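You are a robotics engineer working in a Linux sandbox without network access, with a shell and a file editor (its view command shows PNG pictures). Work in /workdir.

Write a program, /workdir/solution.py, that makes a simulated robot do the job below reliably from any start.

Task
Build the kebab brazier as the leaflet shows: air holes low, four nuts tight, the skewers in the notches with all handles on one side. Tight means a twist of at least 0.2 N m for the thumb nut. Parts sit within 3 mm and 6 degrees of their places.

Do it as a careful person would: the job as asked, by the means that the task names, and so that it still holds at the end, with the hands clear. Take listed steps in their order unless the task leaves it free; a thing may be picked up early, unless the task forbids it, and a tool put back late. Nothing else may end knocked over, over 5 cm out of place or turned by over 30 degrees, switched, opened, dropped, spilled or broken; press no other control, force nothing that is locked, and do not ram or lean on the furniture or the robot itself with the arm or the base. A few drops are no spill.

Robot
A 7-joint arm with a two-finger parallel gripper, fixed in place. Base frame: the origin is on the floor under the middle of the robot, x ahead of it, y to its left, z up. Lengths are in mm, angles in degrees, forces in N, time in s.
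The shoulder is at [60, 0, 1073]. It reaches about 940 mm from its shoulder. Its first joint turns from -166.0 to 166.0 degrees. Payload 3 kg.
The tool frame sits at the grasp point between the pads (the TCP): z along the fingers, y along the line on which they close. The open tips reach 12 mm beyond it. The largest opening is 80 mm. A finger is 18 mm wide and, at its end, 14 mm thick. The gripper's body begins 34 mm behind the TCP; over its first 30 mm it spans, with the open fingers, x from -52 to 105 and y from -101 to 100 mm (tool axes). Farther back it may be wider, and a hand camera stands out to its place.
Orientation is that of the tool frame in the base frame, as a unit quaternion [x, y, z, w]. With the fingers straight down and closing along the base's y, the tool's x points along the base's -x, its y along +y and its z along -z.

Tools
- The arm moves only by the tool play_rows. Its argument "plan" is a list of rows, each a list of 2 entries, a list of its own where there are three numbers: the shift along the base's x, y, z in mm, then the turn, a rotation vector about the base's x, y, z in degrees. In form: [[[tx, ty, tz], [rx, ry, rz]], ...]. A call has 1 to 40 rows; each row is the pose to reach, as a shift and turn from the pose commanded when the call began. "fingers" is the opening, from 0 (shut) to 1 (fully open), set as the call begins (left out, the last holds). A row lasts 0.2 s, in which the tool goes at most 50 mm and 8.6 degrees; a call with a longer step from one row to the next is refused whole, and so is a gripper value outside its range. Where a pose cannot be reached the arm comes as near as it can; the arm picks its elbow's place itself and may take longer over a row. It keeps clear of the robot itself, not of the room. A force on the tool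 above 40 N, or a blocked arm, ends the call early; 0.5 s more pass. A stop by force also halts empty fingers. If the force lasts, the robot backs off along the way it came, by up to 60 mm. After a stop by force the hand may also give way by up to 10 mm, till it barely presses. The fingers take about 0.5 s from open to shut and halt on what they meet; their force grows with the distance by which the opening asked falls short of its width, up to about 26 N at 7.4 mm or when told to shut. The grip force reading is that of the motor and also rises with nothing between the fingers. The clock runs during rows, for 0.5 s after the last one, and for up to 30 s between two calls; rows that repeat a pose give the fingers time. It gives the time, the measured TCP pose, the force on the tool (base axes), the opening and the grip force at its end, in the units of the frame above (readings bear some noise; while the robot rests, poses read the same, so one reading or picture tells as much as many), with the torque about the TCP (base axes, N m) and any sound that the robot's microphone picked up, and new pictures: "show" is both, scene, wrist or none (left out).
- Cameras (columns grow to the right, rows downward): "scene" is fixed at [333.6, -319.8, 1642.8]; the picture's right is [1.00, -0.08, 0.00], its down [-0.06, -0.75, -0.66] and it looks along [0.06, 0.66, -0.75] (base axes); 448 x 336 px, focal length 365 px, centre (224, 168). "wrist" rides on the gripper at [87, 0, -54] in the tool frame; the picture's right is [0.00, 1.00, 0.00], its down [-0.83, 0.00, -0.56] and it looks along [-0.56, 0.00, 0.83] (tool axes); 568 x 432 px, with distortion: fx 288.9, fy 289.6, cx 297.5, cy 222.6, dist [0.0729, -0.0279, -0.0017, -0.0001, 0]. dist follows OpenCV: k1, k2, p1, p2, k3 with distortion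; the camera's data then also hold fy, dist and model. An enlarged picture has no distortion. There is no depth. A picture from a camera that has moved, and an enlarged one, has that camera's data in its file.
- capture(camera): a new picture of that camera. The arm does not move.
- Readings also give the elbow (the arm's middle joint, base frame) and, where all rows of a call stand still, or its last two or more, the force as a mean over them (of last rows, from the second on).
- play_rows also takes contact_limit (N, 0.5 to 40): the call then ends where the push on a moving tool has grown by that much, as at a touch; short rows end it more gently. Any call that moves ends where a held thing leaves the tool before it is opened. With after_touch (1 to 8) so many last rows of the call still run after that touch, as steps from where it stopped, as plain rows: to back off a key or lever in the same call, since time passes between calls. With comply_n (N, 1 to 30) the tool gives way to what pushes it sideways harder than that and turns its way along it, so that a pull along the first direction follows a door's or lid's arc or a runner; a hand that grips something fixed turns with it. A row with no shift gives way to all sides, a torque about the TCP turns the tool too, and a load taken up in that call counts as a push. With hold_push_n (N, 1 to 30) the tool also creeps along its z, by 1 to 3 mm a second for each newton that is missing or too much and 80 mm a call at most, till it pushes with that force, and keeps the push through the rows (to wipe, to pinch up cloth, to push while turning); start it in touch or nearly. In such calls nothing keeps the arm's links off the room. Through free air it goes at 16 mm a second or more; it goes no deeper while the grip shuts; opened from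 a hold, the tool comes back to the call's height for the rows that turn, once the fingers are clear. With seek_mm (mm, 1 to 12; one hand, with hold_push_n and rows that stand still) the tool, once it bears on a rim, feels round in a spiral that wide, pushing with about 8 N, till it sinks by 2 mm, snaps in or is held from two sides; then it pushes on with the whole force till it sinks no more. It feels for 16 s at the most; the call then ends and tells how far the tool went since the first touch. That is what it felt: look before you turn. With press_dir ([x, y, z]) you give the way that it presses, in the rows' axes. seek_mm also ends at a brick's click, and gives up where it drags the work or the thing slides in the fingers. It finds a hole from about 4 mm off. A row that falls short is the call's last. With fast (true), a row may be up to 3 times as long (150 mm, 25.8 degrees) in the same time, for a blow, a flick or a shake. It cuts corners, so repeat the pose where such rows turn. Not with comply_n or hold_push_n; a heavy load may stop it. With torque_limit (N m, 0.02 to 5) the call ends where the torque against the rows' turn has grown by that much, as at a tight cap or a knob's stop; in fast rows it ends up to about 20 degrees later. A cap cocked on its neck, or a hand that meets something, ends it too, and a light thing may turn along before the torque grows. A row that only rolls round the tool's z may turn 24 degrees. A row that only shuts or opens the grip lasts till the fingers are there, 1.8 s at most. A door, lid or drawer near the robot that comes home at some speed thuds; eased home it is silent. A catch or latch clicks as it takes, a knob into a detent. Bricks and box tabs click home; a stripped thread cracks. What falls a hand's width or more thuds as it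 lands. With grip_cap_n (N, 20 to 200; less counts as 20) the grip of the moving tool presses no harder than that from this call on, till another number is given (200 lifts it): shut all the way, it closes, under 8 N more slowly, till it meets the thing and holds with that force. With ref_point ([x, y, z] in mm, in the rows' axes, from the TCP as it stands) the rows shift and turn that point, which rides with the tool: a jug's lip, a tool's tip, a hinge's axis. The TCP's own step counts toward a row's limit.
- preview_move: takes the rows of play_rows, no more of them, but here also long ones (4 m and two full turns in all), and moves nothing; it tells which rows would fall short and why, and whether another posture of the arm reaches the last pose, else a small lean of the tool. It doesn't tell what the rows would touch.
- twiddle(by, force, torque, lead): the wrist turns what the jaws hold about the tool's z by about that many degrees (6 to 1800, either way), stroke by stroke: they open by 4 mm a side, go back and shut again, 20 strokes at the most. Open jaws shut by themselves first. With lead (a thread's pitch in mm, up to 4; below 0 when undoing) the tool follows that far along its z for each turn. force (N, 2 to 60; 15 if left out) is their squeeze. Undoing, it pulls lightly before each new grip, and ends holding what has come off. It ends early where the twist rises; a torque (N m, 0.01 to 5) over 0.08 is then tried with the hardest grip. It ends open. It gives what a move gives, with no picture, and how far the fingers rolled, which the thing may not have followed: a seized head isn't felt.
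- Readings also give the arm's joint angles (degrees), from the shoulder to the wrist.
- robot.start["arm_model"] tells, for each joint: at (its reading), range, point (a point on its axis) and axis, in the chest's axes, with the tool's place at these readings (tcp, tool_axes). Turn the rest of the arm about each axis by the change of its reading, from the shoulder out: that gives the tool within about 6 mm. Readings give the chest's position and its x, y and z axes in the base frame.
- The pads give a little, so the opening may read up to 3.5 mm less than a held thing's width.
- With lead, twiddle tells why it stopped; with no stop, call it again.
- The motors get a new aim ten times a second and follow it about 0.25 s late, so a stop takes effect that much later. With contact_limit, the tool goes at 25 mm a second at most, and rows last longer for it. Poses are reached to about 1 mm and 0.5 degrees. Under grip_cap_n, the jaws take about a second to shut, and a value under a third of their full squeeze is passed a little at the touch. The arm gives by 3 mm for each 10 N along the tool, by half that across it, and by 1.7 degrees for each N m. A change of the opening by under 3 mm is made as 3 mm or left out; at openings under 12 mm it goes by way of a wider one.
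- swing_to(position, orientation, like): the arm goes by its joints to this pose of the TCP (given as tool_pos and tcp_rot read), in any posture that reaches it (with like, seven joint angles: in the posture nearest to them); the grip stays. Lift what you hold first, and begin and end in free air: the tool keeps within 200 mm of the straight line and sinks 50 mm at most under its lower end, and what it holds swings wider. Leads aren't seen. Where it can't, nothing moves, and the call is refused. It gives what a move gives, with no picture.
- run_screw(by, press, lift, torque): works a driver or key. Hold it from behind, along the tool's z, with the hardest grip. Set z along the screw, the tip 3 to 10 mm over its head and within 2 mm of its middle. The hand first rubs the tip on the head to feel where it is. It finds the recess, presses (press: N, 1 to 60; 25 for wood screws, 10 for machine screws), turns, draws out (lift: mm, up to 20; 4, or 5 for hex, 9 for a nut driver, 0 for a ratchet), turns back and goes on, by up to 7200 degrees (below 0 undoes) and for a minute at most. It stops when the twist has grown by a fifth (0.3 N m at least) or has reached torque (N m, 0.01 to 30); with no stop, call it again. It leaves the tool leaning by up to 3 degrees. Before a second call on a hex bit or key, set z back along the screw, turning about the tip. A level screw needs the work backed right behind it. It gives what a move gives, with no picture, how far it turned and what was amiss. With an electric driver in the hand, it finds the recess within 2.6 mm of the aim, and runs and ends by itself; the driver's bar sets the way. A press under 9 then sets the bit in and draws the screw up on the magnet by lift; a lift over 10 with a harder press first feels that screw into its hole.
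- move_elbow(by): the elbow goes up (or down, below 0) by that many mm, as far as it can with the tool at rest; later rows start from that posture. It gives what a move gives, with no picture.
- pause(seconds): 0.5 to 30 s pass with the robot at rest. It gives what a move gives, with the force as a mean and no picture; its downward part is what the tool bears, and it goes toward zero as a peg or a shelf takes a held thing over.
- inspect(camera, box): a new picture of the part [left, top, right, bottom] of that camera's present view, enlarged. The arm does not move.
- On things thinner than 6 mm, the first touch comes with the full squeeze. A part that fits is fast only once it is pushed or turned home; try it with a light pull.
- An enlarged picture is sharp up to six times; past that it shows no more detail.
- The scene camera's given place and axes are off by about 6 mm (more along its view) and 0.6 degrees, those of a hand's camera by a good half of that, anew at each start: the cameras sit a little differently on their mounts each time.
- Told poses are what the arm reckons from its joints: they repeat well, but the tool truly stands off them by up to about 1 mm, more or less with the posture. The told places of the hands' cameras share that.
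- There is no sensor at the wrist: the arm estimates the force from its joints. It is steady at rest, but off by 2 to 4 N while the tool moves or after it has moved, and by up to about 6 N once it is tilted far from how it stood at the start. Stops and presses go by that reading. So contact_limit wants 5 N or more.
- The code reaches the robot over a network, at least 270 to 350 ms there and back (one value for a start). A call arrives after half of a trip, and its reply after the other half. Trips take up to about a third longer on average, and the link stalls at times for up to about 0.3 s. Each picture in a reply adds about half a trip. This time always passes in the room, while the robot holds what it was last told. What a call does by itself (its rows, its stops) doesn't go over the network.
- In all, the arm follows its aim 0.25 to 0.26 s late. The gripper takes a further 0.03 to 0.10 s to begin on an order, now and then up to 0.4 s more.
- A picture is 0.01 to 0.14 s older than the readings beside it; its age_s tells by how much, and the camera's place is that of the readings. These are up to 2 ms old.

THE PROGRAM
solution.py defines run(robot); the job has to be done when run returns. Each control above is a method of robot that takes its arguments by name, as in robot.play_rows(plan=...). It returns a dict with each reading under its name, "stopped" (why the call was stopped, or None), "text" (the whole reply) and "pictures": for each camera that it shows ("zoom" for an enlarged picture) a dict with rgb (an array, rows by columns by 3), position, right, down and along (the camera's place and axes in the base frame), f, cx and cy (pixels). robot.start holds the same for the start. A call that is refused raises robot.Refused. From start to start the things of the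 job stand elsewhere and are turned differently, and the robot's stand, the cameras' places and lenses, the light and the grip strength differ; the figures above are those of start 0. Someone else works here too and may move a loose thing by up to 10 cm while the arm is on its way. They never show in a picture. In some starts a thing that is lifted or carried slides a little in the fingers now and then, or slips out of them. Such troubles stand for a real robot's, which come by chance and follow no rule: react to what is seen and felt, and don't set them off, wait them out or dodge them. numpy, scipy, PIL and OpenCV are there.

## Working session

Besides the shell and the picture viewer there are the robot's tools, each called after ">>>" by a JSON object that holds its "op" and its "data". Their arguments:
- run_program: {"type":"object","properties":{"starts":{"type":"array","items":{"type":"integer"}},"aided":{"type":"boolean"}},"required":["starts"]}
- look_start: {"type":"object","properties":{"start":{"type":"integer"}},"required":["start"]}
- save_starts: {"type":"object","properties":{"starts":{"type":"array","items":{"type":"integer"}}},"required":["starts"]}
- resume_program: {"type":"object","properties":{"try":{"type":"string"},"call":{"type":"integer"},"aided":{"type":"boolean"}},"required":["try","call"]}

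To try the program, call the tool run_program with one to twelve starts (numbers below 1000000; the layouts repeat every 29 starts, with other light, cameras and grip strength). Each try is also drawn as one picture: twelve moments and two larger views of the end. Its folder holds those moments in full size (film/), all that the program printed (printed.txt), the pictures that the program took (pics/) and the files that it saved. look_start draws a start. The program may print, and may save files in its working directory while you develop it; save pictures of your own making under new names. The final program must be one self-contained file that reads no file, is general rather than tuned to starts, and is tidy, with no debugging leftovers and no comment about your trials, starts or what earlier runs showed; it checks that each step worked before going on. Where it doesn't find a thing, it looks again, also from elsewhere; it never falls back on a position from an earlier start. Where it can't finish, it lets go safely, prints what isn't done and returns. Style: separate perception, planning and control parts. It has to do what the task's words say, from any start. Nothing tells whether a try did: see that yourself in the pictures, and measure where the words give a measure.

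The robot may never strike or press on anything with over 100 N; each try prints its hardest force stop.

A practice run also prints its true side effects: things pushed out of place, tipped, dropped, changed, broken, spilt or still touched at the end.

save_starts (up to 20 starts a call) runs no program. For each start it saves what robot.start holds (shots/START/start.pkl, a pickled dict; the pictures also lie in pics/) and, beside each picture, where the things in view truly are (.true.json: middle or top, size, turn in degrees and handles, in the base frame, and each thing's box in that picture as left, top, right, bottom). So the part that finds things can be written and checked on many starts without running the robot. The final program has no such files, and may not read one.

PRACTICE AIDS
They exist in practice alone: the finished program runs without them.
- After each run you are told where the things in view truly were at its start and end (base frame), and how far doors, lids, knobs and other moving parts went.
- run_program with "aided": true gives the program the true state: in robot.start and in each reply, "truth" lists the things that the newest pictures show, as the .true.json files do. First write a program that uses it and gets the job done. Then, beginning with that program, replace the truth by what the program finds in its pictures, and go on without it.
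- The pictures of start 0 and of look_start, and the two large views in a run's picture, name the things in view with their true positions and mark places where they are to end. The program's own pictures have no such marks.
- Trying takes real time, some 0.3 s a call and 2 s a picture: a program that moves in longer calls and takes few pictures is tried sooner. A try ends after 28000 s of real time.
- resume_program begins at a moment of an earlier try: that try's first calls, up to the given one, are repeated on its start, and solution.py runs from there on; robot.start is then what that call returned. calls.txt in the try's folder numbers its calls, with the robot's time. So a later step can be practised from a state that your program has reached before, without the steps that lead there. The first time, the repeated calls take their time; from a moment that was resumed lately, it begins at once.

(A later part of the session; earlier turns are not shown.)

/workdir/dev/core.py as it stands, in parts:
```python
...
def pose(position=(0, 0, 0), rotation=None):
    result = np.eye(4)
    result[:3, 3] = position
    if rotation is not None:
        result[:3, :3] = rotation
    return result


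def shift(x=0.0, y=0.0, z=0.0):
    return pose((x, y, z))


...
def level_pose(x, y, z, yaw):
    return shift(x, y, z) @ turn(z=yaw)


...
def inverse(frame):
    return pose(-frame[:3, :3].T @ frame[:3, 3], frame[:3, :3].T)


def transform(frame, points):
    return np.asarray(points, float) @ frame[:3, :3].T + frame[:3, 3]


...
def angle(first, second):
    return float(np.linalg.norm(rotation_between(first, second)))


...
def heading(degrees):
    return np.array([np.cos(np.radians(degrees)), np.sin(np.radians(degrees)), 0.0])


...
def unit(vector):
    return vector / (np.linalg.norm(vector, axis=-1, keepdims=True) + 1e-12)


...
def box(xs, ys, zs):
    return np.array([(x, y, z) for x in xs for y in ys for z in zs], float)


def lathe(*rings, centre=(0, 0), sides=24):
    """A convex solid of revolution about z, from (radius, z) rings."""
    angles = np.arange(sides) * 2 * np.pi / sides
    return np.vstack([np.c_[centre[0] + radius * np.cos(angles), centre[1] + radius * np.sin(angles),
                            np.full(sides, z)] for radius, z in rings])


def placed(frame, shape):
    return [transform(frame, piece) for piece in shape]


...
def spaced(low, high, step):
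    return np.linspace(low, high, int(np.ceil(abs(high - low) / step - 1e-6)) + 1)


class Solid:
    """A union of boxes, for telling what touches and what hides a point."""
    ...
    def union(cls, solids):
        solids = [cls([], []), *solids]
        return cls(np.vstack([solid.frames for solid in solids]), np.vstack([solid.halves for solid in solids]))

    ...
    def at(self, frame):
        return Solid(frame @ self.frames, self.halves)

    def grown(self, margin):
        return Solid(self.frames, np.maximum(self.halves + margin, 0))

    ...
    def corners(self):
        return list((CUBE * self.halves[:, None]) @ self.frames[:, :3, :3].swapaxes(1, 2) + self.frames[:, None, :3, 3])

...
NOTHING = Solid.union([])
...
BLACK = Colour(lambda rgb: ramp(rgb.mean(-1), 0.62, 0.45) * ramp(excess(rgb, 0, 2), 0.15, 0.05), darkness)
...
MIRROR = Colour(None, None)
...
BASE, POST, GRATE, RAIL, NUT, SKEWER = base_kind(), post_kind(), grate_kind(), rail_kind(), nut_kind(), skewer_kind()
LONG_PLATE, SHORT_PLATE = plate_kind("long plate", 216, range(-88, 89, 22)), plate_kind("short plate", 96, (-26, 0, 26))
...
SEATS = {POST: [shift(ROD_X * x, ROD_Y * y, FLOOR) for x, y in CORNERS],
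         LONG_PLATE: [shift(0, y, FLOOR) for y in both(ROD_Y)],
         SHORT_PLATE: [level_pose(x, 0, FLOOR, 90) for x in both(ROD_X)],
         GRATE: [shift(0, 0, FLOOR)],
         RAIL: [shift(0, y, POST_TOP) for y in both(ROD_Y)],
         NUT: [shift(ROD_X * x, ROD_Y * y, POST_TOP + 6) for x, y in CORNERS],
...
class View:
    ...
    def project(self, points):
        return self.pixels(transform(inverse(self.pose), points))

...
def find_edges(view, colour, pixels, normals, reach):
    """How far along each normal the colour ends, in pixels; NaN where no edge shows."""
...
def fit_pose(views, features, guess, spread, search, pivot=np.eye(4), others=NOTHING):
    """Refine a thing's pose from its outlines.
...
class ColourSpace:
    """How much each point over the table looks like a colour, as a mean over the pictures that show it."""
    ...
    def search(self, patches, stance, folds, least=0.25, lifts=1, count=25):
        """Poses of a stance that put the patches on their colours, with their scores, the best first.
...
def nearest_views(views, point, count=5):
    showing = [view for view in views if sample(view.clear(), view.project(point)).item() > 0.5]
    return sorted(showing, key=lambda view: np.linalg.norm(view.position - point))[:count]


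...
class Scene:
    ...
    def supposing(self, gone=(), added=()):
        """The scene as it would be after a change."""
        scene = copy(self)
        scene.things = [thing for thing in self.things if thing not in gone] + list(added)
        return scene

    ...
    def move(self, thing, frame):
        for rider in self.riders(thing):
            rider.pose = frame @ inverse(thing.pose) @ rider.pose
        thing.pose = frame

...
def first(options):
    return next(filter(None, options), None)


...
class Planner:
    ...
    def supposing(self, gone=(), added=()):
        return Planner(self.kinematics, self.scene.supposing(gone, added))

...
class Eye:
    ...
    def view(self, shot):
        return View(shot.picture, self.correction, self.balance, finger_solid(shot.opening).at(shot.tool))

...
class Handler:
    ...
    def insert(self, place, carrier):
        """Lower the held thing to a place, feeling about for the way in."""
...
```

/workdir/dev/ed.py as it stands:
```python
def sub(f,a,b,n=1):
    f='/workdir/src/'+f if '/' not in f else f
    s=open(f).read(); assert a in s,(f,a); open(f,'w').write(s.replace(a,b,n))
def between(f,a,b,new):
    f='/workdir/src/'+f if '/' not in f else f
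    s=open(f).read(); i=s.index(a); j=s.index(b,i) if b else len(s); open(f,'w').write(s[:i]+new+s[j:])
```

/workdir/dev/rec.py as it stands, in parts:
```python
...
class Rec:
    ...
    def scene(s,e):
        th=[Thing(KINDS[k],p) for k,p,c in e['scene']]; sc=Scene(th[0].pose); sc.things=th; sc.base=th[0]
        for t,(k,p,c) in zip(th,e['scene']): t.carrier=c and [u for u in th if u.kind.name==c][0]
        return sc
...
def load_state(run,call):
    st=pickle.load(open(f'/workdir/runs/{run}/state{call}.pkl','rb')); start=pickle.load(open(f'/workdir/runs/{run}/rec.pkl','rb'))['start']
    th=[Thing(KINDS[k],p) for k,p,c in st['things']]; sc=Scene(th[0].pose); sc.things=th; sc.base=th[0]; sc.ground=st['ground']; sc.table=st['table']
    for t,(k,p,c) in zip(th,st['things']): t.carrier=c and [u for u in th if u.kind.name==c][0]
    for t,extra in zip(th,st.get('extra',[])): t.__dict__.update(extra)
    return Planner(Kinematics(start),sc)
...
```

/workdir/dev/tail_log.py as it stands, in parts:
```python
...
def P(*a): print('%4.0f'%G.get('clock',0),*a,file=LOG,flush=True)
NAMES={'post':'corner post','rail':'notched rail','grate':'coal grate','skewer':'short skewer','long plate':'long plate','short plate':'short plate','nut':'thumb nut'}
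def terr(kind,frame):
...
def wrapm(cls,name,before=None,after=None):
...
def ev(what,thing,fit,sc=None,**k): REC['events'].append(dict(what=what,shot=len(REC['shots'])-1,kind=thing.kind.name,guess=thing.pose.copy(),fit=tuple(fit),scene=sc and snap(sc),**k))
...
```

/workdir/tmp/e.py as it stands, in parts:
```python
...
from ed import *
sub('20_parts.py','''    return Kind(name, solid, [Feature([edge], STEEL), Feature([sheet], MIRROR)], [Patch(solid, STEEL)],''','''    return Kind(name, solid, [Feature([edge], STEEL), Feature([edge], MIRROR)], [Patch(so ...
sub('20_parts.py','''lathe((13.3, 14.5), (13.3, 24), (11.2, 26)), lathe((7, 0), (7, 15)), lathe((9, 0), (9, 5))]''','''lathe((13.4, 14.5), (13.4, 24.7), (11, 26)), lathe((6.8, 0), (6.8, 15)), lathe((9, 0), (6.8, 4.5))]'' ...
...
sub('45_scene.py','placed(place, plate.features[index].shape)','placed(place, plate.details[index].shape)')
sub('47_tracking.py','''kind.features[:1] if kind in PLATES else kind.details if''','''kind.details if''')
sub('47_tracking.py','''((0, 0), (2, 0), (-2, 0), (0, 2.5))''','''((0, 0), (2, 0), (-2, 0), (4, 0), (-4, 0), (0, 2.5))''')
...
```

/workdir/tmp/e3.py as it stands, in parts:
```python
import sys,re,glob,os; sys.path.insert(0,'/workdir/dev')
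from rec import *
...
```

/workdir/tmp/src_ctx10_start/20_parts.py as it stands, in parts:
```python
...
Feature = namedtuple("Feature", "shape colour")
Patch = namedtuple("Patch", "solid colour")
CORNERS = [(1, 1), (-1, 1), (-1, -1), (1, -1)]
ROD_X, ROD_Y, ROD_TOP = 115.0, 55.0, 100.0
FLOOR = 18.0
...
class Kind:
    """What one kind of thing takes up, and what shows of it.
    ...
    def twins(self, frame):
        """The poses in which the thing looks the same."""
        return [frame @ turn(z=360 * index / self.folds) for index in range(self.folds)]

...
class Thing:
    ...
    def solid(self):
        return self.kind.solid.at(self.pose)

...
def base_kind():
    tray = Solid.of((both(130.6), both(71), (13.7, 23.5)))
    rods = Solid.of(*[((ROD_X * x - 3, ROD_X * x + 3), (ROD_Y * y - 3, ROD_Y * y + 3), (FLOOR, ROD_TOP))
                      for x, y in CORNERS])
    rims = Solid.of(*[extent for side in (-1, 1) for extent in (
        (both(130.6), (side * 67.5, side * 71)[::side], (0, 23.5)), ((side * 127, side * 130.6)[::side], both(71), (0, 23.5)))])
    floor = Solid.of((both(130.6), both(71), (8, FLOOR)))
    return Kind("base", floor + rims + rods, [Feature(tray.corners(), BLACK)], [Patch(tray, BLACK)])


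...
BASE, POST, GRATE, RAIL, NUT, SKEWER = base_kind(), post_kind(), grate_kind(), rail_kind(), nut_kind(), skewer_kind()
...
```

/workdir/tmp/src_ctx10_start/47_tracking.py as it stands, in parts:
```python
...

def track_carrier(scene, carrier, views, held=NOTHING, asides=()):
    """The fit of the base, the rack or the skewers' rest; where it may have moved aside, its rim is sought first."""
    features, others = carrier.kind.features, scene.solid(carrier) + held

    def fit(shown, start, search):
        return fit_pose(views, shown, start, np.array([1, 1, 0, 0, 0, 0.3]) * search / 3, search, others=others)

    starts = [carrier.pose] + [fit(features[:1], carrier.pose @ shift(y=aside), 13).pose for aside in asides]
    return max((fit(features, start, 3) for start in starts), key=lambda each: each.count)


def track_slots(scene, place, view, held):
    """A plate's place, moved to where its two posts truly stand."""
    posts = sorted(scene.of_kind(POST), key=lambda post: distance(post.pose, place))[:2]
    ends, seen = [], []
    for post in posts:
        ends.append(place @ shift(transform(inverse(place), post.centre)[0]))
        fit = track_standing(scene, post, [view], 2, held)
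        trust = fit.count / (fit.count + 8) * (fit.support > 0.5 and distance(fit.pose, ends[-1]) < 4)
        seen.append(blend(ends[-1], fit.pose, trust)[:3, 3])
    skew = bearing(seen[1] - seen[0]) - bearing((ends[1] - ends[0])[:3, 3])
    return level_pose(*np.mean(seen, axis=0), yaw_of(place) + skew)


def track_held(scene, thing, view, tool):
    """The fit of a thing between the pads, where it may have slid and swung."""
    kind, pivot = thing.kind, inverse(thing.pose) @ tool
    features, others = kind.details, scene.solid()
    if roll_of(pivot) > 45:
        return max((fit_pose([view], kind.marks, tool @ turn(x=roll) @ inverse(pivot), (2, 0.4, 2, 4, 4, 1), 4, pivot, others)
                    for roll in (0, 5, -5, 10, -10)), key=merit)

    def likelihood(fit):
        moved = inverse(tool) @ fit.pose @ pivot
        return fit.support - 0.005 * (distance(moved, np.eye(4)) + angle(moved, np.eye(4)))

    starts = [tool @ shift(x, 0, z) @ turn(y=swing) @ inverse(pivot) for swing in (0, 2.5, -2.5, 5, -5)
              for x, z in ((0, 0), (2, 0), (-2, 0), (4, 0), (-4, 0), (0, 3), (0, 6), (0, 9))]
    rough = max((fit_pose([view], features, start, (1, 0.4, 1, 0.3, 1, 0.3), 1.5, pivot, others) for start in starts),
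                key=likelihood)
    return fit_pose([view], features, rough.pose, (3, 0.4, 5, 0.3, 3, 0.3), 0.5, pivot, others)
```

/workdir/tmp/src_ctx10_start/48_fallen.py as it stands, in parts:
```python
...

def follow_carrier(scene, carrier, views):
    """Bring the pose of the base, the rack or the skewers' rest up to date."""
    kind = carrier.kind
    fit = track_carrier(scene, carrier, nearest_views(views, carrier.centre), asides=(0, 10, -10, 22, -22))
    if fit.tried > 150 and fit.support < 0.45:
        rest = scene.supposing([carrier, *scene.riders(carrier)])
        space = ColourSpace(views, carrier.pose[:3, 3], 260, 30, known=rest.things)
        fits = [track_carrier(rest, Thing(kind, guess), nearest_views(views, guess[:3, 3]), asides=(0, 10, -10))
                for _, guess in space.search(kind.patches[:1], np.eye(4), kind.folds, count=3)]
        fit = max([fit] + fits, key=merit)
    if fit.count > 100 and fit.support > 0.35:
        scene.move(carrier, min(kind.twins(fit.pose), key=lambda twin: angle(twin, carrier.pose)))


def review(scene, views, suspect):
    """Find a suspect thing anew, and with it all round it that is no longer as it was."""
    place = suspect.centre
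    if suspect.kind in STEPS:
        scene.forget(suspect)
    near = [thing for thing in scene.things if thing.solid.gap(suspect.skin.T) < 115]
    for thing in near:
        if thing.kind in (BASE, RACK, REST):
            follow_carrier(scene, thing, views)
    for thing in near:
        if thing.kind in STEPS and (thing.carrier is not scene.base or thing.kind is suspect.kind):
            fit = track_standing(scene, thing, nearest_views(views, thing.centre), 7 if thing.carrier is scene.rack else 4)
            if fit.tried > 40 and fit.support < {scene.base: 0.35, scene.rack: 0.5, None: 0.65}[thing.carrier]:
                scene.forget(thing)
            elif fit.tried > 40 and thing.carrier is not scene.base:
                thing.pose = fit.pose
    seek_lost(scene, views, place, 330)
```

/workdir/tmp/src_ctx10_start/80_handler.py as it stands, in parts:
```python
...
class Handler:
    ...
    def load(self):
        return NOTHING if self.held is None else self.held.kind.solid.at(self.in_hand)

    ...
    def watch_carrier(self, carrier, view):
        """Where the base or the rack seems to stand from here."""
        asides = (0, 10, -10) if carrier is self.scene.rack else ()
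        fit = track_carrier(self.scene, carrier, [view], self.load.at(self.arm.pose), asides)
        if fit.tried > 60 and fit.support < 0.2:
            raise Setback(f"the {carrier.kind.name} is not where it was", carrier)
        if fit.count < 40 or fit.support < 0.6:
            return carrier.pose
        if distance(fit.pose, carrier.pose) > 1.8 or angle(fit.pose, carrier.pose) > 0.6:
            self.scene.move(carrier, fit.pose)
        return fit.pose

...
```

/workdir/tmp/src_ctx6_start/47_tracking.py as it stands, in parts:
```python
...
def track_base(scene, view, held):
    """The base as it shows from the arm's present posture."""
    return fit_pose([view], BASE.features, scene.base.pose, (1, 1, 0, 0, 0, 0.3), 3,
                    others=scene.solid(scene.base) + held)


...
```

```bash
cd /workdir && for f in runs/03[3-9]_*/out.txt runs/04*_*/out.txt; do awk -v f=$f 'BEGIN{split(f,a,"/")} /SETBACK.*slipped/{w=$0; sub(/.*the /,"",w); sub(/ slipped out.*array\(/," ",w); gsub(/[\[\]\)]/,"",w); gsub(/ +/," ",w); k=1; split(w,b," "); kind=b[1]} k&&/FOUND|LOST/&&index($0,kind){r=$0; sub(/ERR.*tilt/,"",r); sub(/.*(FOUND|LOST) [a-z ]*/,"",r); gsub(/ +/," ",r); print substr(a[2],1,3),substr(a[2],10),w,"=>",substr(r,1,60); k=0}' $f; done | sort -k3,3 | cut -c1-110; echo; for f in runs/03[79]_*/out.txt runs/04*_*/out.txt; do echo -n "$(grep -c 'slipped out' $f)/$(grep -c 'grasped' $f) "; done
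```

```text
039 76 long plate -322., 76., 58. => [-320. 83. 35.] tilt 0 None 0/5
037 31 nut -87., -192., 35. => [ -92. -190. 13.] tilt 0 None 
037 31 nut 320., -156., 149. => [ 336. -167. 13.] tilt 0 None 
039 77 nut -14., -214., 103. => [ -30. -200. 12.] tilt 73 None 
039 77 nut -184., -220., 117. => ['nut'] []
040 73 nut -82., -102., 113. => [ -72. -115. 13.] tilt 0 None 0/0
040 77 nut -20., -159., 67. => [ -16. -208. 25.] tilt 169 None 
037 38 post -113., 49., 168. => [-101. 2. 31.] tilt 89 None 89/90
039 62 post -109., 82., 168. => [-141. 94. 11.] tilt 90 None 90/90
039 62 post -150., -143., 167. => [-161. -187. 11.] tilt 90 None 90/90
039 62 post -9., -158., 122. => ['post'] [([493.0, 163.0, 771.0], 0), ([520.0, 734.0, 11.0],
039 74 post 180., -179., 53. => [ 183. -180. 31.] tilt 0 None 0/0
039 74 post 182., -181., 53. => [ 181. -179. 31.] tilt 0 None 0/0
039 74 post 183., -181., 53. => [ 183. -182. 31.] tilt 0 None 0/0
039 74 post 62., 117., 53. => [ 63. 118. 31.] tilt 0 None 0/0
039 77 post -56., -67., 176. => [ -66. -129. 11.] tilt 90 None 90/90
040 71 post 58., -109., 53. => [ 58. -109. 31.] tilt 0 None 0/0
040 62 rail -238., -165., 41. => [-271. -168. 9.] tilt 0 None 0/0
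040 73 rail -310., -223., 31. => [-310. -223. 9.] tilt 0 None 0/0
040 87 rail -225., -131., 41. => [-256. -133. 9.] tilt 0 None 0/0
040 87 rail -272., -115., 108. => [-288. -143. 9.] tilt 0 None 0/0
037 38 short plate -393., 37., 57. => [-392. 31. 35.] tilt 0 None 0/7
040 71 short plate -205., 14., 56. => [-206. 16. 35.] tilt 7 rack 7/7
040 71 short plate -206., 11., 65. => [-207. 40. 24.] tilt 92 None 92/90
040 62 skewer 365., -51., 62. => [387. -42. 6.] tilt 2 None 2/125
040 77 skewer -13., -23., 144. => [ 71. -41. 103.] tilt 3 None 3/2

2/24 0/17 0/21 0/2 2/24 0/23 3/9 0/22 0/0 0/24 0/22 0/21 0/26 0/8 4/26 0/23 1/8 3/19 2/29 0/23 3/28 2/26 0/28 2/23 2/22 0/26 0/27 0/20 
```

```bash
cd /workdir && sed -n 128,191p src/10_geometry.py && sed -n 100,191p src/45_scene.py && cat dev/ed.py
```

```text
class Solid:
    """A union of boxes, for telling what touches and what hides a point."""

    def __init__(self, frames, halves):
        self.frames = np.reshape(frames, (-1, 4, 4))
        self.halves = np.reshape(halves, (-1, 3))

    @classmethod
    def of(cls, *extents):
        extents = np.array(extents, float)
        return cls([pose(extent.mean(1)) for extent in extents], np.ptp(extents, axis=2) / 2)

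    @classmethod
    def union(cls, solids):
        solids = [cls([], []), *solids]
        return cls(np.vstack([solid.frames for solid in solids]), np.vstack([solid.halves for solid in solids]))

    def __add__(self, other):
        return Solid.union([self, other])

    def at(self, frame):
        return Solid(frame @ self.frames, self.halves)

    def grown(self, margin):
        return Solid(self.frames, np.maximum(self.halves + margin, 0))

    def local(self, points):
        return (np.reshape(points, (1, -1, 3)) - self.frames[:, None, :3, 3]) @ self.frames[:, :3, :3]

    def corners(self):
        return list((CUBE * self.halves[:, None]) @ self.frames[:, :3, :3].swapaxes(1, 2) + self.frames[:, None, :3, 3])

    def skin(self, step):
        """Points all over the surface."""
        points = []
        for frame, half in zip(self.frames, self.halves):
            lines = [spaced(-size, size, step) for size in half]
            for axis in range(3):
                points.append(transform(frame, box(*lines[:axis], both(half[axis]), *lines[axis + 1:])))
        return np.unique(np.round(np.vstack(points), 2), axis=0)

    def gap(self, columns):
        """The least distance to any of the points (3 x n); below 0 if one lies inside."""
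        axes = self.frames[:, :3, :3].swapaxes(1, 2)
        beyond = np.abs(axes @ columns - axes @ self.frames[:, :3, 3:]) - self.halves[:, :, None]
        depth = beyond.max(1).min(initial=np.inf)
        return float(depth if depth <= 0 else np.sqrt((np.maximum(beyond, 0) ** 2).sum(1).min(initial=np.inf)))

    def contains(self, points):
        return np.any(np.all(np.abs(self.local(points)) <= self.halves[:, None], axis=2), axis=0)

    def hides(self, eye, points, margin=0.0):
        start = self.local(eye)
        way = self.local(points) - start + 1e-9
        reach = (self.halves[:, None] + margin) / np.abs(way)
        enter, leave = (-start / way - reach).max(2), (-start / way + reach).min(2)
        return np.any((enter < leave) & (enter < 1) & (leave > 0), axis=0)


NOTHING = Solid.union([])


def lowest(solid):
    return np.vstack(solid.corners())[:, 2].min()
        return [kind for kind, count in STOCK.items() if len(self.of_kind(kind)) < count]

    def forget(self, thing):
        if thing in self.things:
            self.things.remove(thing)
            thing.stand = thing.pose
        if thing not in self.lost:
            self.lost.append(thing)

    def vacant(self, kind):
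        """The seats of a kind that are still empty."""
        seated = [thing.pose for thing in self.of_kind(kind) if thing.carrier is self.base]
        seats = [self.base.pose @ seat for seat in SEATS[kind]]
        return [seat for seat in seats if all(distance(seat, taken) > 15 for taken in seated)]

    def take_stock(self, views, strictness=1.0):
        """Find the things that are still missing."""
        space = ColourSpace(views, self.base.pose[:3, 3], 750)
        for kind in self.missing():
            for thing in self.discover(kind, space, STOCK[kind] - len(self.of_kind(kind)), strictness):
                if kind is RACK:
                    self.things += [Thing(plate, thing.pose @ place, thing) for plate, place in RACK_LOAD]
        feet = np.vstack([thing.skin for thing in self.things])
        self.ground = cv2.convexHull(np.float32(np.vstack([self.ground, feet[feet[:, 2] < self.table + 12, :2]])))[:, 0]

    def discover(self, kind, space, count, strictness):
        guesses = [guess for stance in kind.stances
                   for guess in space.search(kind.patches, stance, kind.folds, 0.25 * strictness)]
        found = []
        for _, guess in sorted(guesses, key=lambda entry: -entry[0]):
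            if len(found) < count and not self.is_taken(kind, guess):
                fit = self.examine(kind, guess, space.views)
                if fit.support > 0.4 * strictness and not self.is_taken(kind, fit.pose):
                    found.append(Thing(kind, fit.pose))
                    self.things.append(found[-1])
        return found

    def is_taken(self, kind, frame):
        """Whether a known thing stands where this one is thought to show its colour."""
        points = transform(frame, kind.patches[0].solid.skin(10.0))
        alike = [thing for thing in self.things if set(thing.kind.colours) & set(kind.colours)]
        taken = self.solid().grown(1) + Solid.union(thing.solid.grown((2, 2, 30)) for thing in alike)
        return taken.contains(points).mean() > 0.3

    def laid(self, frame, stance):
        """A stance on the table, at a pose's place and heading."""
        return level_pose(*frame[:2, 3], self.table, yaw_of(frame)) @ shift(*-stance[:2, 3]) @ stance

    def examine(self, kind, guess, views):
        """The best fit of a thing near a rough guess."""
        middle = pose(kind.patches[0].solid.frames[:, :3, 3].mean(0))
        views = nearest_views(views, transform(guess, middle[:3, 3]))
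        others = self.solid()

        def fit(features, start, spread, search):
            return fit_pose(views, features, start, spread, search, middle, others)

        if kind is SKEWER:
            guess = fit(kind.features[:1], guess, (8, 5, 8, 0, 8, 8), 7).pose
            ways = [guess @ middle @ turn(z=way) @ inverse(middle) for way in (0, 180)]
            resting = [fit(kind.features, self.laid(way @ middle, stance @ middle) @ inverse(middle), (4, 3, 0, 0, 0, 3), 6)
                       for way in ways for stance in kind.stances[:2]]
            free = [fit(kind.features, way @ middle @ turn(y=dip) @ inverse(middle), (3, 2, 3, 0, 6, 3), 6)
                    for way in ways for dip in (-5, 0, 5)]
            fits = resting + [each._replace(count=0.9 * each.count) for each in free
                              if lowest(kind.solid.at(each.pose)) > self.table - 5
                              and others.gap(transform(each.pose, kind.skin).T) < 5
                              and all(distance(each.pose, other.pose) > 7 or angle(each.pose, other.pose) > 3.5
                                      for other in resting)]
        elif kind is RACK:
            edges, faces = ([piece for plate, place in RACK_LOAD for piece in placed(place, plate.details[index].shape)]
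                            for index in (0, 1))
            features = [Feature(edges, STEEL), Feature(faces + kind.features[0].shape, WOOD)]
            rough = max((fit(features, guess @ shift(along), (10, 3, 0, 0, 0, 2), 6) for along in (-16, -8, 0, 8, 16)),
                        key=lambda each: each.count).pose
            guess = max(kind.twins(rough), key=lambda twin: break_in_edge(views, twin @ shift(0, -SLOT_PITCH, 65)))
            fits = [fit(features, guess, (3, 3, 0, 0, 0, 1), 3)]
        elif kind is NUT:
            fits = [fit(kind.features, guess @ shift(3 * x, 3 * y), (5, 5, 0, 0, 0, 0), 4) for x, y in CORNERS]
        elif kind is POST:
            fits = [fit(kind.features, guess @ turn(z=yaw), (5, 5, 0, 0, 0, 20), 5) for yaw in (0, 30, 60)]
        elif kind is GRATE:
            bed = [Feature(kind.patches[0].solid.corners(), IRON)]
            rough = max((fit(bed, guess @ shift(along, across), (7, 7, 0, 0, 0, 4), 7)
                         for along, across in product((0, -12, 12), repeat=2)), key=merit).pose
            fits = [fit(kind.features, rough @ shift(along), (3, 3, 0, 0, 0, 1.5), 3) for along in range(-16, 17, 4)]
        elif kind is LEAFLET:
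            fits = [fit(kind.features, guess, (15, 15, 0, 0, 0, 4), 15)]
        else:
            fits = [fit(kind.features, guess @ shift(along, across), (7, 7, 0, 0, 0, 4), 7)
                    for along, across in product((0, -10, 10, -20, 20), (0, -8, 8) if kind is REST else [0])]
        return max(fits, key=lambda each: each.count)
def sub(f,a,b,n=1):
    f='/workdir/src/'+f if '/' not in f else f
    s=open(f).read(); assert a in s,(f,a); open(f,'w').write(s.replace(a,b,n))
def between(f,a,b,new):
    f='/workdir/src/'+f if '/' not in f else f
    s=open(f).read(); i=s.index(a); j=s.index(b,i) if b else len(s); open(f,'w').write(s[:i]+new+s[j:])
```

```bash
cd /workdir && cat > tmp/ed1.py <<'EOF'
import sys; sys.path.insert(0,'/workdir/dev')
from ed import *
sub('20_parts.py','''    return Kind("base", floor + rims + rods, [Feature(tray.corners(), BLACK)], [Patch(tray, BLACK)])''',
'''    shanks, tips = ([lathe(*rings, centre=(ROD_X * x, ROD_Y * y), sides=12) for x, y in CORNERS]
                    for rings in (((3, 24), (3, 96.5), (1.95, ROD_TOP)), ((1.95, ROD_TOP),)))
    rim = Feature(tray.corners(), BLACK)
    return Kind("base", floor + rims + rods, [rim], [Patch(tray, BLACK)],
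                details=[rim, Feature(shanks, MIRROR), Feature(tips, MIRROR)])''')
sub('20_parts.py','ROD_X, ROD_Y, ROD_TOP = 115.0, 55.0, 100.0','ROD_X, ROD_Y, ROD_SHOULDER, ROD_TOP = 115.0, 55.0, 88.0, 100.0')
between('47_tracking.py','def track_carrier','def track_slots','''def track_base(scene, views, guess, held=NOTHING):
    """The fit of the base with the posts and nuts on it. Its rim alone is easily taken for its shadow."""
    riders, onto_base = scene.riders(scene.base), inverse(scene.base.pose)
    features = BASE.details + [Feature(placed(onto_base @ thing.pose, feature.shape), feature.colour)
                               for thing in riders if thing.kind in (POST, NUT) for feature in thing.kind.features]
    others = scene.solid(scene.base, *riders) + held
    work = Solid.union(thing.solid for thing in riders).at(onto_base).grown(-2.5)

    def fit(start):
        return fit_pose(views, features, start, (1, 1, 0, 0, 0, 0.3), 3, others=others + work.at(start))

    unmoved = fit(guess)
    if unmoved.support > 0.7:
        return unmoved
    moved = max((fit(pose(3.5 * heading(way)) @ guess) for way in range(0, 360, 45)), key=merit)
    return moved if moved.count > 1.35 * unmoved.count and moved.support > 0.6 else unmoved


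def track_frame(scene, frame, views, guess, held=NOTHING, asides=(0, 10, -10)):
    """The fit of the rack or the skewers' rest. It may have been pushed aside, so its rim is sought first."""
    features, others = frame.kind.features, scene.solid(frame) + held

    def fit(shown, start, search):
        return fit_pose(views, shown, start, np.array([1, 1, 0, 0, 0, 0.3]) * search / 3, search, others=others)

    starts = [guess] + [fit(features[:1], guess @ shift(y=aside), 13).pose for aside in asides]
    return max((fit(features, start, 3) for start in starts), key=lambda each: each.count)


''')
sub('47_tracking.py','def track_frame(scene, frame, views, guess, held=NOTHING, asides=(0, 10, -10)):','def track_holder(scene, holder, views, guess, held=NOTHING, asides=(0, 10, -10)):')
sub('47_tracking.py','frame.kind.features, scene.solid(frame) + held','holder.kind.features, scene.solid(holder) + held')
sub('47_tracking.py','def track_held(','''def has_swung(plate, view, tool):
    """Whether the near top corner of a held plate has left its place in the picture."""
    end = np.sign(plate.pose[:3, 0] @ tool[:3, 0]) * plate.kind.size[0] / 2
    corner = transform(plate.pose, box([end], spaced(-0.6, 0.6, 0.3), [plate.kind.size[2]]))
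    pixels = view.project(corner)
    onward = view.project(corner + 1.8 * tool[:3, 0]) - pixels
    return np.isfinite(find_edges(view, MIRROR, pixels, unit(onward), np.linalg.norm(onward[0]))).mean() < 0.5


def track_held(''')
between('48_fallen.py','def follow_carrier','def review','''def follow_carrier(scene, carrier, views):
    """Bring the pose of the base, the rack or the skewers' rest up to date."""
    kind, riders = carrier.kind, scene.riders(carrier)

    def fit_near(guess, around):
        near = nearest_views(views, guess[:3, 3])
        if kind is BASE:
            return track_base(scene, near, guess)
        return track_holder(around, carrier, near, guess, asides=(0, 10, -10, 22, -22))

    fit = fit_near(carrier.pose, scene)
    if fit.tried > 150 and fit.support < 0.45:
        rest = scene.supposing([carrier, *riders])
        space = ColourSpace(views, carrier.pose[:3, 3], 260, 30, known=rest.things)
        guesses = [min(kind.twins(guess), key=lambda twin: angle(twin, carrier.pose))
                   for _, guess in space.search(kind.patches[:1], np.eye(4), kind.folds, count=3)]
        fit = max([fit] + [fit_near(guess, rest) for guess in guesses], key=merit)
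    if fit.count > 100 and fit.support > 0.35:
        scene.move(carrier, fit.pose)


''')
EOF
python3 tmp/ed1.py && grep -n "track_carrier" src/*.py dev/*.py
```

```text
src/80_handler.py:136:        fit = track_carrier(self.scene, carrier, [view], self.load.at(self.arm.pose), asides)
dev/core.py:1129:def track_carrier(scene, carrier, views, held=NOTHING, asides=()):
dev/core.py:1322:    fit = track_carrier(scene, carrier, nearest_views(views, carrier.centre), asides=(0, 10, -10, 22, -22))
dev/core.py:1326:        fits = [track_carrier(rest, Thing(kind, guess), nearest_views(views, guess[:3, 3]), asides=(0, 10, -10))
dev/core.py:2265:        fit = track_carrier(self.scene, carrier, [view], self.load.at(self.arm.pose), asides)
dev/tail_log.py:57:wrapm(None,'track_carrier',after=lambda r,sc,c,v,held=NOTHING,asides=():(ev('base',c,r,sc,held=(held.frames,held.halves)),P('  '+c.kind.name,'#%d'%G['n'],'%d/%d'%r[1:],six(c.pose,r.pose)[[0,1,5]])))
```

```bash
cd /workdir && cat > tmp/ed1.py <<'EOF'
import sys; sys.path.insert(0,'/workdir/dev')
from ed import *
sub('47_tracking.py','''def track_base(scene, views, guess, held=NOTHING):''','''def track_base(scene, base, views, guess, held=NOTHING):''')
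sub('47_tracking.py','''scene.riders(scene.base), inverse(scene.base.pose)''','''scene.riders(base), inverse(base.pose)''')
sub('47_tracking.py','''scene.solid(scene.base, *riders) + held''','''scene.solid(base, *riders) + held''')
sub('48_fallen.py','track_base(scene, near, guess)','track_base(scene, carrier, near, guess)')
sub('80_handler.py','''        asides = (0, 10, -10) if carrier is self.scene.rack else ()
        fit = track_carrier(self.scene, carrier, [view], self.load.at(self.arm.pose), asides)
''','''        track, sure = (track_base, 0.75) if carrier is self.scene.base else (track_holder, 0.6)
        fit = track(self.scene, carrier, [view], carrier.pose, self.load.at(self.arm.pose))
''')
sub('80_handler.py','if fit.count < 40 or fit.support < 0.6:','if fit.count < 40 or fit.support < sure:')
sub('/workdir/dev/tail_log.py',"""wrapm(None,'track_carrier',after=lambda r,sc,c,v,held=NOTHING,asides=():(""","""for _n in('track_base','track_holder'): wrapm(None,_n,after=lambda r,sc,c,v,g,held=NOTHING,asides=():(""")
EOF
python3 tmp/ed1.py && python3 dev/build.py dev/tail_log.py dev/tail_notight.py && cat > tmp/e3.py <<'EOF'
import sys,re,glob,os; sys.path.insert(0,'/workdir/dev')
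from rec import *
for run in sys.argv[1:]:
    if not os.path.exists(f'/workdir/runs/{run}/rec.pkl'): continue
    R=Rec(run); N=list(R.shots); done=set()
    for e in R.events:
        if e['what']=='base' and e['kind']=='base' and e['n'] not in done:
            done.add(e['n']); multi=not len(e['held'][0]); ns=N[N.index(e['n'])-3:N.index(e['n'])+1] if multi else [e['n']]
            T=np.array(list({tuple(t['centre']) for n in ns for t in R.shots[n]['truth'] or [] if t['name']=='corner post' and abs(t['centre'][2]-789)<1.5}))
            if not len(T): continue
            sc=R.scene(e); vs=[R.view(n) for n in ns]; held=Solid(*e['held'])
            if multi: vs=nearest_views(vs,sc.base.centre)
            if not vs: continue
            def err(p):
                l=transform(inverse(p),T)[:,:2]; return (np.sign(l)*(115,55)-l).mean(0)
            fs=[track_base(sc,sc.base,vs,sc.base.pose,held)]
            f=lambda x:' '.join('%5.1f'%y for y in x)
            print(run[:3],run[9:],e['n'],len([x for x in sc.things if x.carrier is sc.base]),'|','M' if multi else 'S',f(err(sc.base.pose)),*['| %3d %3d %s'%(x.count,x.tried,f(err(x.pose))) for x in fs],flush=True)
EOF
time bash dev/par2.sh tmp/e3.py $(ls runs | grep "^03[79]\|^040") > tmp/e3.txt; wc -l tmp/e3.txt; for m in S M; do for th in 0.35 0.5 0.6 0.7 0.75 0.8; do awk -v m=$m -v th=$th '$6==m{N++; c=$10;t=$11;x=$12;y=$13; if(c>=40&&c>=th*t){n++; e=sqrt(x*x+y*y); s+=e; g+=sqrt($7*$7+$8*$8); if(e>2)b++}} END{print m,th,N,n,s/n,g/n,b}' tmp/e3.txt; done; done;  awk '{c=$10;t=$11;x=$12;y=$13; e=sqrt(x*x+y*y); g=sqrt($7*$7+$8*$8); if((c>=40&&c>=0.65*t&&e>1.8)||g>2.2||$6=="M"&&c<0.55*t) print}' tmp/e3.txt | head -70
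```

```text
built 2685 lines
526 tmp/e3.txt
S 0.35 463 394 0.881278 0.852175 22
S 0.5 463 376 0.869712 0.849333 19
S 0.6 463 317 0.851503 0.835356 14
S 0.7 463 197 0.811957 0.842559 7
S 0.75 463 143 0.760553 0.881022 3
S 0.8 463 104 0.763002 0.932827 2
M 0.35 63 61 0.689354 0.737301 1
M 0.5 63 59 0.650309 0.720375 1
M 0.6 63 43 0.543181 0.619855 
M 0.7 63 37 0.539783 0.600993 
M 0.75 63 30 0.491868 0.44124 
M 0.8 63 6 0.517636 0.255228 
039 62 270 2 | S  -0.3   2.4 | 178 225  -1.0  -0.2
039 76 144 3 | S  -0.1  -0.1 |  84 120   0.3  -5.3
040 62 111 2 | S  -0.4   2.3 | 230 246  -0.3   0.6
040 62 585 20 | M   0.1   1.4 | 508 947   0.2   1.2
040 62 693 20 | M   0.3  -0.6 | 467 869   0.1   1.0
040 76 115 1 | S  -0.6   2.7 | 254 309  -0.3  -0.0
040 76 136 2 | S  -0.5   2.9 | 211 232   0.4   0.3
040 76 158 3 | S   0.6   4.1 |  76 134  -0.1   3.1
040 76 179 4 | S   0.6   4.1 | 286 339  -0.6  -0.3
040 76 248 4 | M   0.4   4.3 | 1065 1446  -0.1   0.4
040 76 640 20 | M  -0.0   0.7 | 495 959  -0.4   0.4
040 76 652 14 | M  -0.2 -18.4 | 123 639  -0.2 -19.3
040 76 664 14 | M  -0.2   2.9 | 337 627  -0.1   0.6
040 76 676 14 | M   0.0  -0.0 | 338 635  -0.2  -0.2
040 76 777 20 | M  -0.1  -0.1 | 512 948  -0.2  -0.2
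040 89 114 3 | S   0.7   3.2 | 162 169   0.7   0.9
040 89 370 12 | S   1.5   1.7 |  65 153   1.1   1.7
040 89 391 13 | S   1.9   2.0 | 126 218   1.6   1.0
040 89 430 14 | S   1.7   1.9 | 139 274   1.6   1.2
040 89 450 15 | S   1.7   1.9 | 152 229   0.8   1.0
040 89 469 16 | S   1.7   1.9 | 148 244   0.8   0.9
040 89 488 17 | S   1.7   1.9 | 163 264   0.8   0.8
040 89 507 18 | S   1.7   1.9 | 135 194   0.6   1.0
040 89 528 19 | S   1.7   1.9 |  71  96   1.5   2.1
040 89 547 20 | M   1.7   1.9 | 503 985   1.4   2.0
040 89 636 20 | M   1.2   0.4 | 473 972   1.2   1.4
040 89 668 20 | M   1.1   0.5 | 480 976   1.3   1.3
039 71 92 2 | S  -0.5  -0.8 | 152 215  -0.7  -2.2
039 73 96 2 | S  -0.9   2.9 | 140 221  -0.4   3.2
039 73 117 3 | S  -0.7   3.0 | 193 238  -0.2   0.1
039 73 150 4 | S  -0.8   2.9 | 256 367  -0.7  -0.2
039 73 172 5 | S  -0.8   2.9 | 130 238  -1.4   0.9
039 75 73 1 | S  -1.9   3.0 | 127 223  -0.4   2.7
039 75 94 2 | S  -2.0   1.8 | 162 181  -0.5  -0.2
040 67 496 20 | M   0.4   0.9 | 491 935   0.3   0.7
040 67 508 14 | M   0.5 -19.6 | 128 571   0.5 -20.3
040 73 95 2 | S  -1.6   3.5 | 141 222  -1.2   4.3
040 73 116 3 | S  -1.2   3.2 | 195 237  -0.4  -0.2
040 73 149 4 | M  -1.3   3.0 | 297 389  -0.5   0.3
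040 73 186 5 | S  -0.9   0.6 | 187 266  -2.0  -0.0
040 73 576 20 | M  -0.6   0.2 | 488 974  -1.1  -0.0
040 73 608 20 | M  -0.7  -0.2 | 515 979  -1.0  -0.0
040 73 640 20 | M  -0.7  -0.4 | 512 966  -1.1  -0.1
040 88 72 1 | S  -2.2   0.7 | 241 278  -2.6   0.5
040 88 92 2 | S  -1.9   0.3 | 184 222  -2.0  -1.0
040 88 132 4 | S  -1.6   0.3 | 220 282  -2.0  -0.6
040 88 257 4 | S  -1.6   0.3 | 340 406  -1.9  -0.2
040 88 462 13 | S  -1.6   0.3 | 182 259  -1.9  -0.4
040 88 482 14 | S  -1.6   0.3 | 105 148  -2.1  -0.9
040 88 521 16 | S  -1.2  -0.0 | 165 242  -1.8   0.2
040 88 540 17 | S  -1.2  -0.0 | 177 269  -2.0   0.4
040 88 559 18 | S  -1.2  -0.0 | 166 221  -2.0   0.0
real	1m59.097s
user	3m16.100s
sys	0m2.061s
```

```bash
cd /workdir && cat > dev/final.py <<'EOF'
import sys,os; sys.path.insert(0,'/workdir/dev')
from rec import *
for run in sys.argv[1:]:
    if not os.path.exists(f'/workdir/runs/{run}/rec.pkl'): continue
    R=Rec(run); T={}
    for n in list(R.shots)[-4:]:
        for t in R.shots[n]['truth'] or []: T[t['name'],tuple(np.round(np.array(t['centre'])/6))]=t
    T=list(T.values()); ev=[e for e in R.events if e.get('scene')]
    if not ev or not T: continue
    B=ev[-1]['scene'][0][1]; P=np.array([t['centre'] for t in T if t['name']=='corner post' and abs(t['centre'][2]-789)<2])
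    if len(P)<3: print(run,'posts',len(P)); continue
    for _ in range(3):
        l=transform(inverse(B),P)[:,:2]; s=np.sign(l)*(115,55); d=l-s
        B=B@level_pose(*d.mean(0),0,np.degrees((s[:,0]*d[:,1]-s[:,1]*d[:,0]).sum()/(s**2).sum()))
    out=[]
    for kind in (LONG_PLATE,SHORT_PLATE,GRATE,RAIL,SKEWER):
        E=[]
        for t in T:
            if t['name']==NAMES[kind.name]:
                c=transform(inverse(B),t['centre']); E.append(min((c-transform(s,kind.middle) for s in SEATS[kind]),key=np.linalg.norm))
        out.append(kind.name[:2]+' '+' '.join('%.1f,%.1f'%tuple(e[:2]) if kind in(SKEWER,GRATE) else '%.1f'%np.linalg.norm(e) for e in E))
    print(run[:3],run[9:],' | '.join(out))
EOF
python3 dev/final.py $(ls runs | grep "^03[79]\|^040"); tail -32 runs/040_start89/out.txt | cut -c1-120
```

```text
037 31 lo 1.1 0.9 | sh 0.8 1.1 | gr 0.0,0.7 | ra 1.0 1.0 | sk 397.1,-65.6 -1.1,0.9 0.5,0.9 -0.0,1.6 -0.5,0.9 -0.3,-0.5 0.4,-1.2
037 33 lo 1.1 0.8 | sh 0.7 1.3 | gr 0.0,0.7 | ra 3.4 0.9 | sk 108.6,65.9 151.0,77.2 357.5,0.9 240.1,6.5 279.0,110.5
037 34 lo 0.7 0.5 | sh 1.5 1.1 | gr -0.2,-0.2 | ra 0.7 1.1 | sk 0.4,1.4 -0.8,-0.2 0.3,1.6 -0.6,1.0 385.1,82.1 0.1,-1.0 -0.6,-0.3
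037_start35 posts 2
037 38 lo 0.6 0.6 | sh 0.3 1.1 | gr 0.0,0.7 | ra 0.6 0.9 | sk -0.6,0.8 -0.4,1.7 -0.2,1.6 -0.0,1.6 337.0,35.0
037 40 lo 0.9 1.3 | sh 1.2 0.9 | gr -0.5,0.2 | ra 0.8 1.2 | sk 0.5,-1.2 0.1,0.3 -0.4,1.0 -0.2,0.5 0.7,1.1 -0.2,0.9 -0.2,0.9
039 62 lo 325.1 319.3 | sh 287.4 159.9 | gr -364.4,-83.4 | ra 399.1 369.6 | sk 200.0,-162.3 150.5,76.2 356.7,-0.8 239.4,5.2 278.6,109.0
039 64 lo 0.5 0.6 | sh 1.0 1.5 | gr 0.2,0.5 | ra 0.5 0.7 | sk -0.1,1.3 0.4,1.5 0.0,1.3 -0.5,0.7 0.6,0.1
039 68 lo 1.3 0.9 | sh 1.3 1.1 | gr 0.4,0.4 | ra 0.9 0.4 | sk -0.3,1.7 -0.2,-1.1 -0.1,0.0 -0.7,-0.7 -0.5,0.5
039 70 lo 0.9 1.0 | sh 0.3 0.6 | gr 0.2,0.5 | ra 0.4 0.5 | sk -0.6,-0.7 -0.4,-0.8 -0.2,-1.3 0.5,-1.6 -0.0,1.5
039 71 lo 1.1 1.3 | sh 1.0 1.5 | gr 1.4,0.7 | ra 1.2 1.2 | sk 0.2,1.5 -0.0,1.6 0.3,2.4 1.2,1.6 0.3,-1.3
039 72 lo 0.7 0.9 | sh 0.8 1.9 | gr 0.3,0.5 | ra 0.7 0.7 | sk 0.2,-0.0 0.2,2.1 0.2,0.0 0.2,-0.0 0.2,-0.1
039 73 lo 1.1 1.1 | sh 176.1 83.8 | gr -336.3,-109.2 | ra 361.3 326.8 | sk 103.4,14.5 147.3,17.3 191.1,20.0 235.7,22.0
039 74 lo 0.9 1.4 | sh 1.1 2.5 | gr 1.2,-0.5 | ra 1.6 0.9 | sk 0.7,-0.3 0.2,1.0 0.4,1.0 0.5,1.0 0.2,0.4
039 75 lo 0.5 0.9 | sh 0.6 0.7 | gr 0.9,0.9 | ra 1.3 1.3 | sk -0.1,-0.8 -0.1,-0.6 0.4,1.2 0.1,0.9 0.2,1.1
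039 76 lo 1.0 320.8 | sh 272.3 143.9 | gr -313.8,-84.4 | ra 372.2 353.0 | sk -182.4,-172.1 152.3,38.6 196.1,29.9 239.2,22.0 349.9,-57.0
039 77 lo 0.5 0.8 | sh 1.5 1.6 | gr -0.2,-0.9 | ra 0.6 0.8 | sk 135.9,9.5 179.8,9.4 235.7,56.7 267.5,9.3 357.2,-46.8
040 62 lo 0.6 1.1 | sh 0.6 0.7 | gr -0.7,2.5 | ra 1.2 1.1 | sk 0.1,-0.2 -0.2,0.8 0.5,0.3 -0.0,1.0 -0.4,0.8
040 67 lo 0.9 0.9 | sh 1.4 1.1 | gr -0.0,0.4 | ra 1.2 2.1 | sk 0.2,1.2 1.0,1.2 0.5,0.5 0.7,1.9 1.1,-0.9
040 71 lo 0.7 314.5 | sh 217.0 224.9 | gr -311.6,-80.3 | ra 407.5 387.3 | sk 113.7,37.6 400.8,19.4 201.4,34.8 245.9,32.7 349.9,-17.4
040 73 lo 1.0 1.5 | sh 1.6 1.0 | gr -0.2,0.9 | ra 0.4 0.7 | sk -0.2,0.3 -0.0,1.7 0.1,-0.2 0.3,1.1 0.1,0.2
040 76 lo 1.3 1.0 | sh 1.6 1.3 | gr 0.4,1.1 | ra 1.0 1.7 | sk 0.3,0.5 -0.7,0.4 -0.6,1.3 -0.0,0.6 -0.2,1.2
040 77 lo 0.6 0.5 | sh 1.0 0.3 | gr 0.5,0.2 | ra 0.6 0.7 | sk -0.4,-2.5 0.9,0.4 -0.5,-0.4 0.5,1.0 -0.0,1.7
040 87 lo 0.9 0.8 | sh 1.2 0.9 | gr -0.0,-0.7 | ra 0.8 1.6 | sk 0.3,0.9 -0.3,0.9 -0.2,1.6 -0.0,0.2 0.2,1.6
040 88 lo 0.8 0.5 | sh 0.5 0.3 | gr -0.2,0.9 | ra 0.6 0.7 | sk 0.5,-0.4 0.9,0.3 1.1,0.3 0.9,-0.3 0.7,-0.3
040 89 lo 1.0 1.0 | sh 1.2 0.6 | gr 0.7,1.4 | ra 1.0 1.0 | sk 0.6,0.7 0.6,1.8 0.1,1.7 0.2,0.9 0.4,1.5
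040 90 lo 0.6 1.0 | sh 0.7 1.6 | gr 0.4,1.1 | ra 0.6 1.3 | sk -0.0,-0.4 -0.1,2.1 0.1,0.6 0.3,1.9 0.5,0.4
1132   lower 6 gap -0.2 F [ 1.3 -0.2  1.2] o 14.7 stopped in row 7: the force on
1136   inspect ERR [-27.4  25.7   0.3] yaw -0.1 tilt 0/0
1136   see #623 skewer 133/149 [0.5 0.4 0.  0.2] ERR [-0.4 -0.6  0.3] yaw 0.1 tilt 0/0
1158   base #636 156/169 [-0.1  0.1  0.1]
1158   see #636 nut 111/145 [1.1 2.2 0.  0. ] 
1158   see #636 nut 108/152 [0.8 2.9 0.  0. ] 
1158   see #636 nut 114/138 [0.3 0.8 0.  0. ] 
1158   see #636 nut 117/156 [-0.2  1.3  0.   0. ] 
1158   see #636 skewer 420/543 [ 1.5 -0.   0.  -0.4] ERR [1.  0.4 0.3] yaw -0.4 tilt 0/0
1158   see #636 skewer 432/565 [ 2.1 -0.9  0.  -0. ] ERR [ 1.8 -0.1  0.3] yaw -0.1 tilt 0/0
1158   see #636 skewer 444/577 [ 2.  -0.4  0.  -0.2] ERR [ 1.7 -0.3  0.3] yaw -0.2 tilt 0/0
1158   see #636 skewer 467/575 [ 1.3  0.2  0.  -0.1] ERR [1.1 0.3 0.3] yaw -0.2 tilt 0/0
1158   see #636 skewer 468/579 [ 1.8 -0.1  0.   0. ] ERR [ 0.9 -0.1  0.3] yaw -0.0 tilt 0/0
1158 PLAN #636 seat skewer [-75. -21.  89.] -> [-76. -24.  89.] w16 x-70 p0 r0>p0 r0 t0 cost 6 open 26.0 25.0
1164   see #639 skewer 139/150 [-1.9  0.8  0.   0.1] ERR [-0.1 -0.9  0.3] yaw -0.0 tilt 0/0
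1166   see #641 skewer 137/150 [-0.1 -0.1  0.  -0. ] ERR [-0.1 -1.   0.3] yaw -0.0 tilt 0/0
1172   grasped 14.7
1178   base #649 22/25 [-0.5 -0.1  0.1]
1184   lower 6 gap -0.2 F [0.9 0.2 2.4] o 14.7 stopped in row 7: the force on
1187   inspect ERR [-27.3  25.    0.3] yaw -0.0 tilt 0/0
1187   see #655 skewer 141/150 [ 0.4  0.3  0.  -0.1] ERR [-0.3 -0.5  0.3] yaw -0.1 tilt 0/0
1210   base #668 157/167 [ 0.1 -0.1  0. ]
1210   see #668 nut 114/146 [1.2 2.5 0.  0. ] 
1210   see #668 nut 112/153 [0.7 3.  0.  0. ] 
1210   see #668 nut 108/134 [0.5 0.8 0.  0. ] 
1210   see #668 nut 121/157 [-0.2  1.3  0.   0. ] 
1210   see #668 skewer 411/543 [ 1.1  0.   0.  -0.4] ERR [0.7 0.1 0.3] yaw -0.4 tilt 0/0
1210   see #668 skewer 458/574 [ 2.3 -0.4  0.  -0.2] ERR [ 1.8 -0.2  0.3] yaw -0.2 tilt 0/0
1210   see #668 skewer 462/577 [ 1.4  0.2  0.  -0.2] ERR [1.1 0.2 0.3] yaw -0.2 tilt 0/0
1210   see #668 skewer 462/579 [ 1.9 -0.2  0.  -0. ] ERR [ 1.1 -0.1  0.3] yaw -0.0 tilt 0/0
1210   see #668 skewer 434/564 [ 2.3 -0.7  0.  -0.2] ERR [1.7 0.  0.3] yaw -0.2 tilt 0/0
1210 END cpu 71
```

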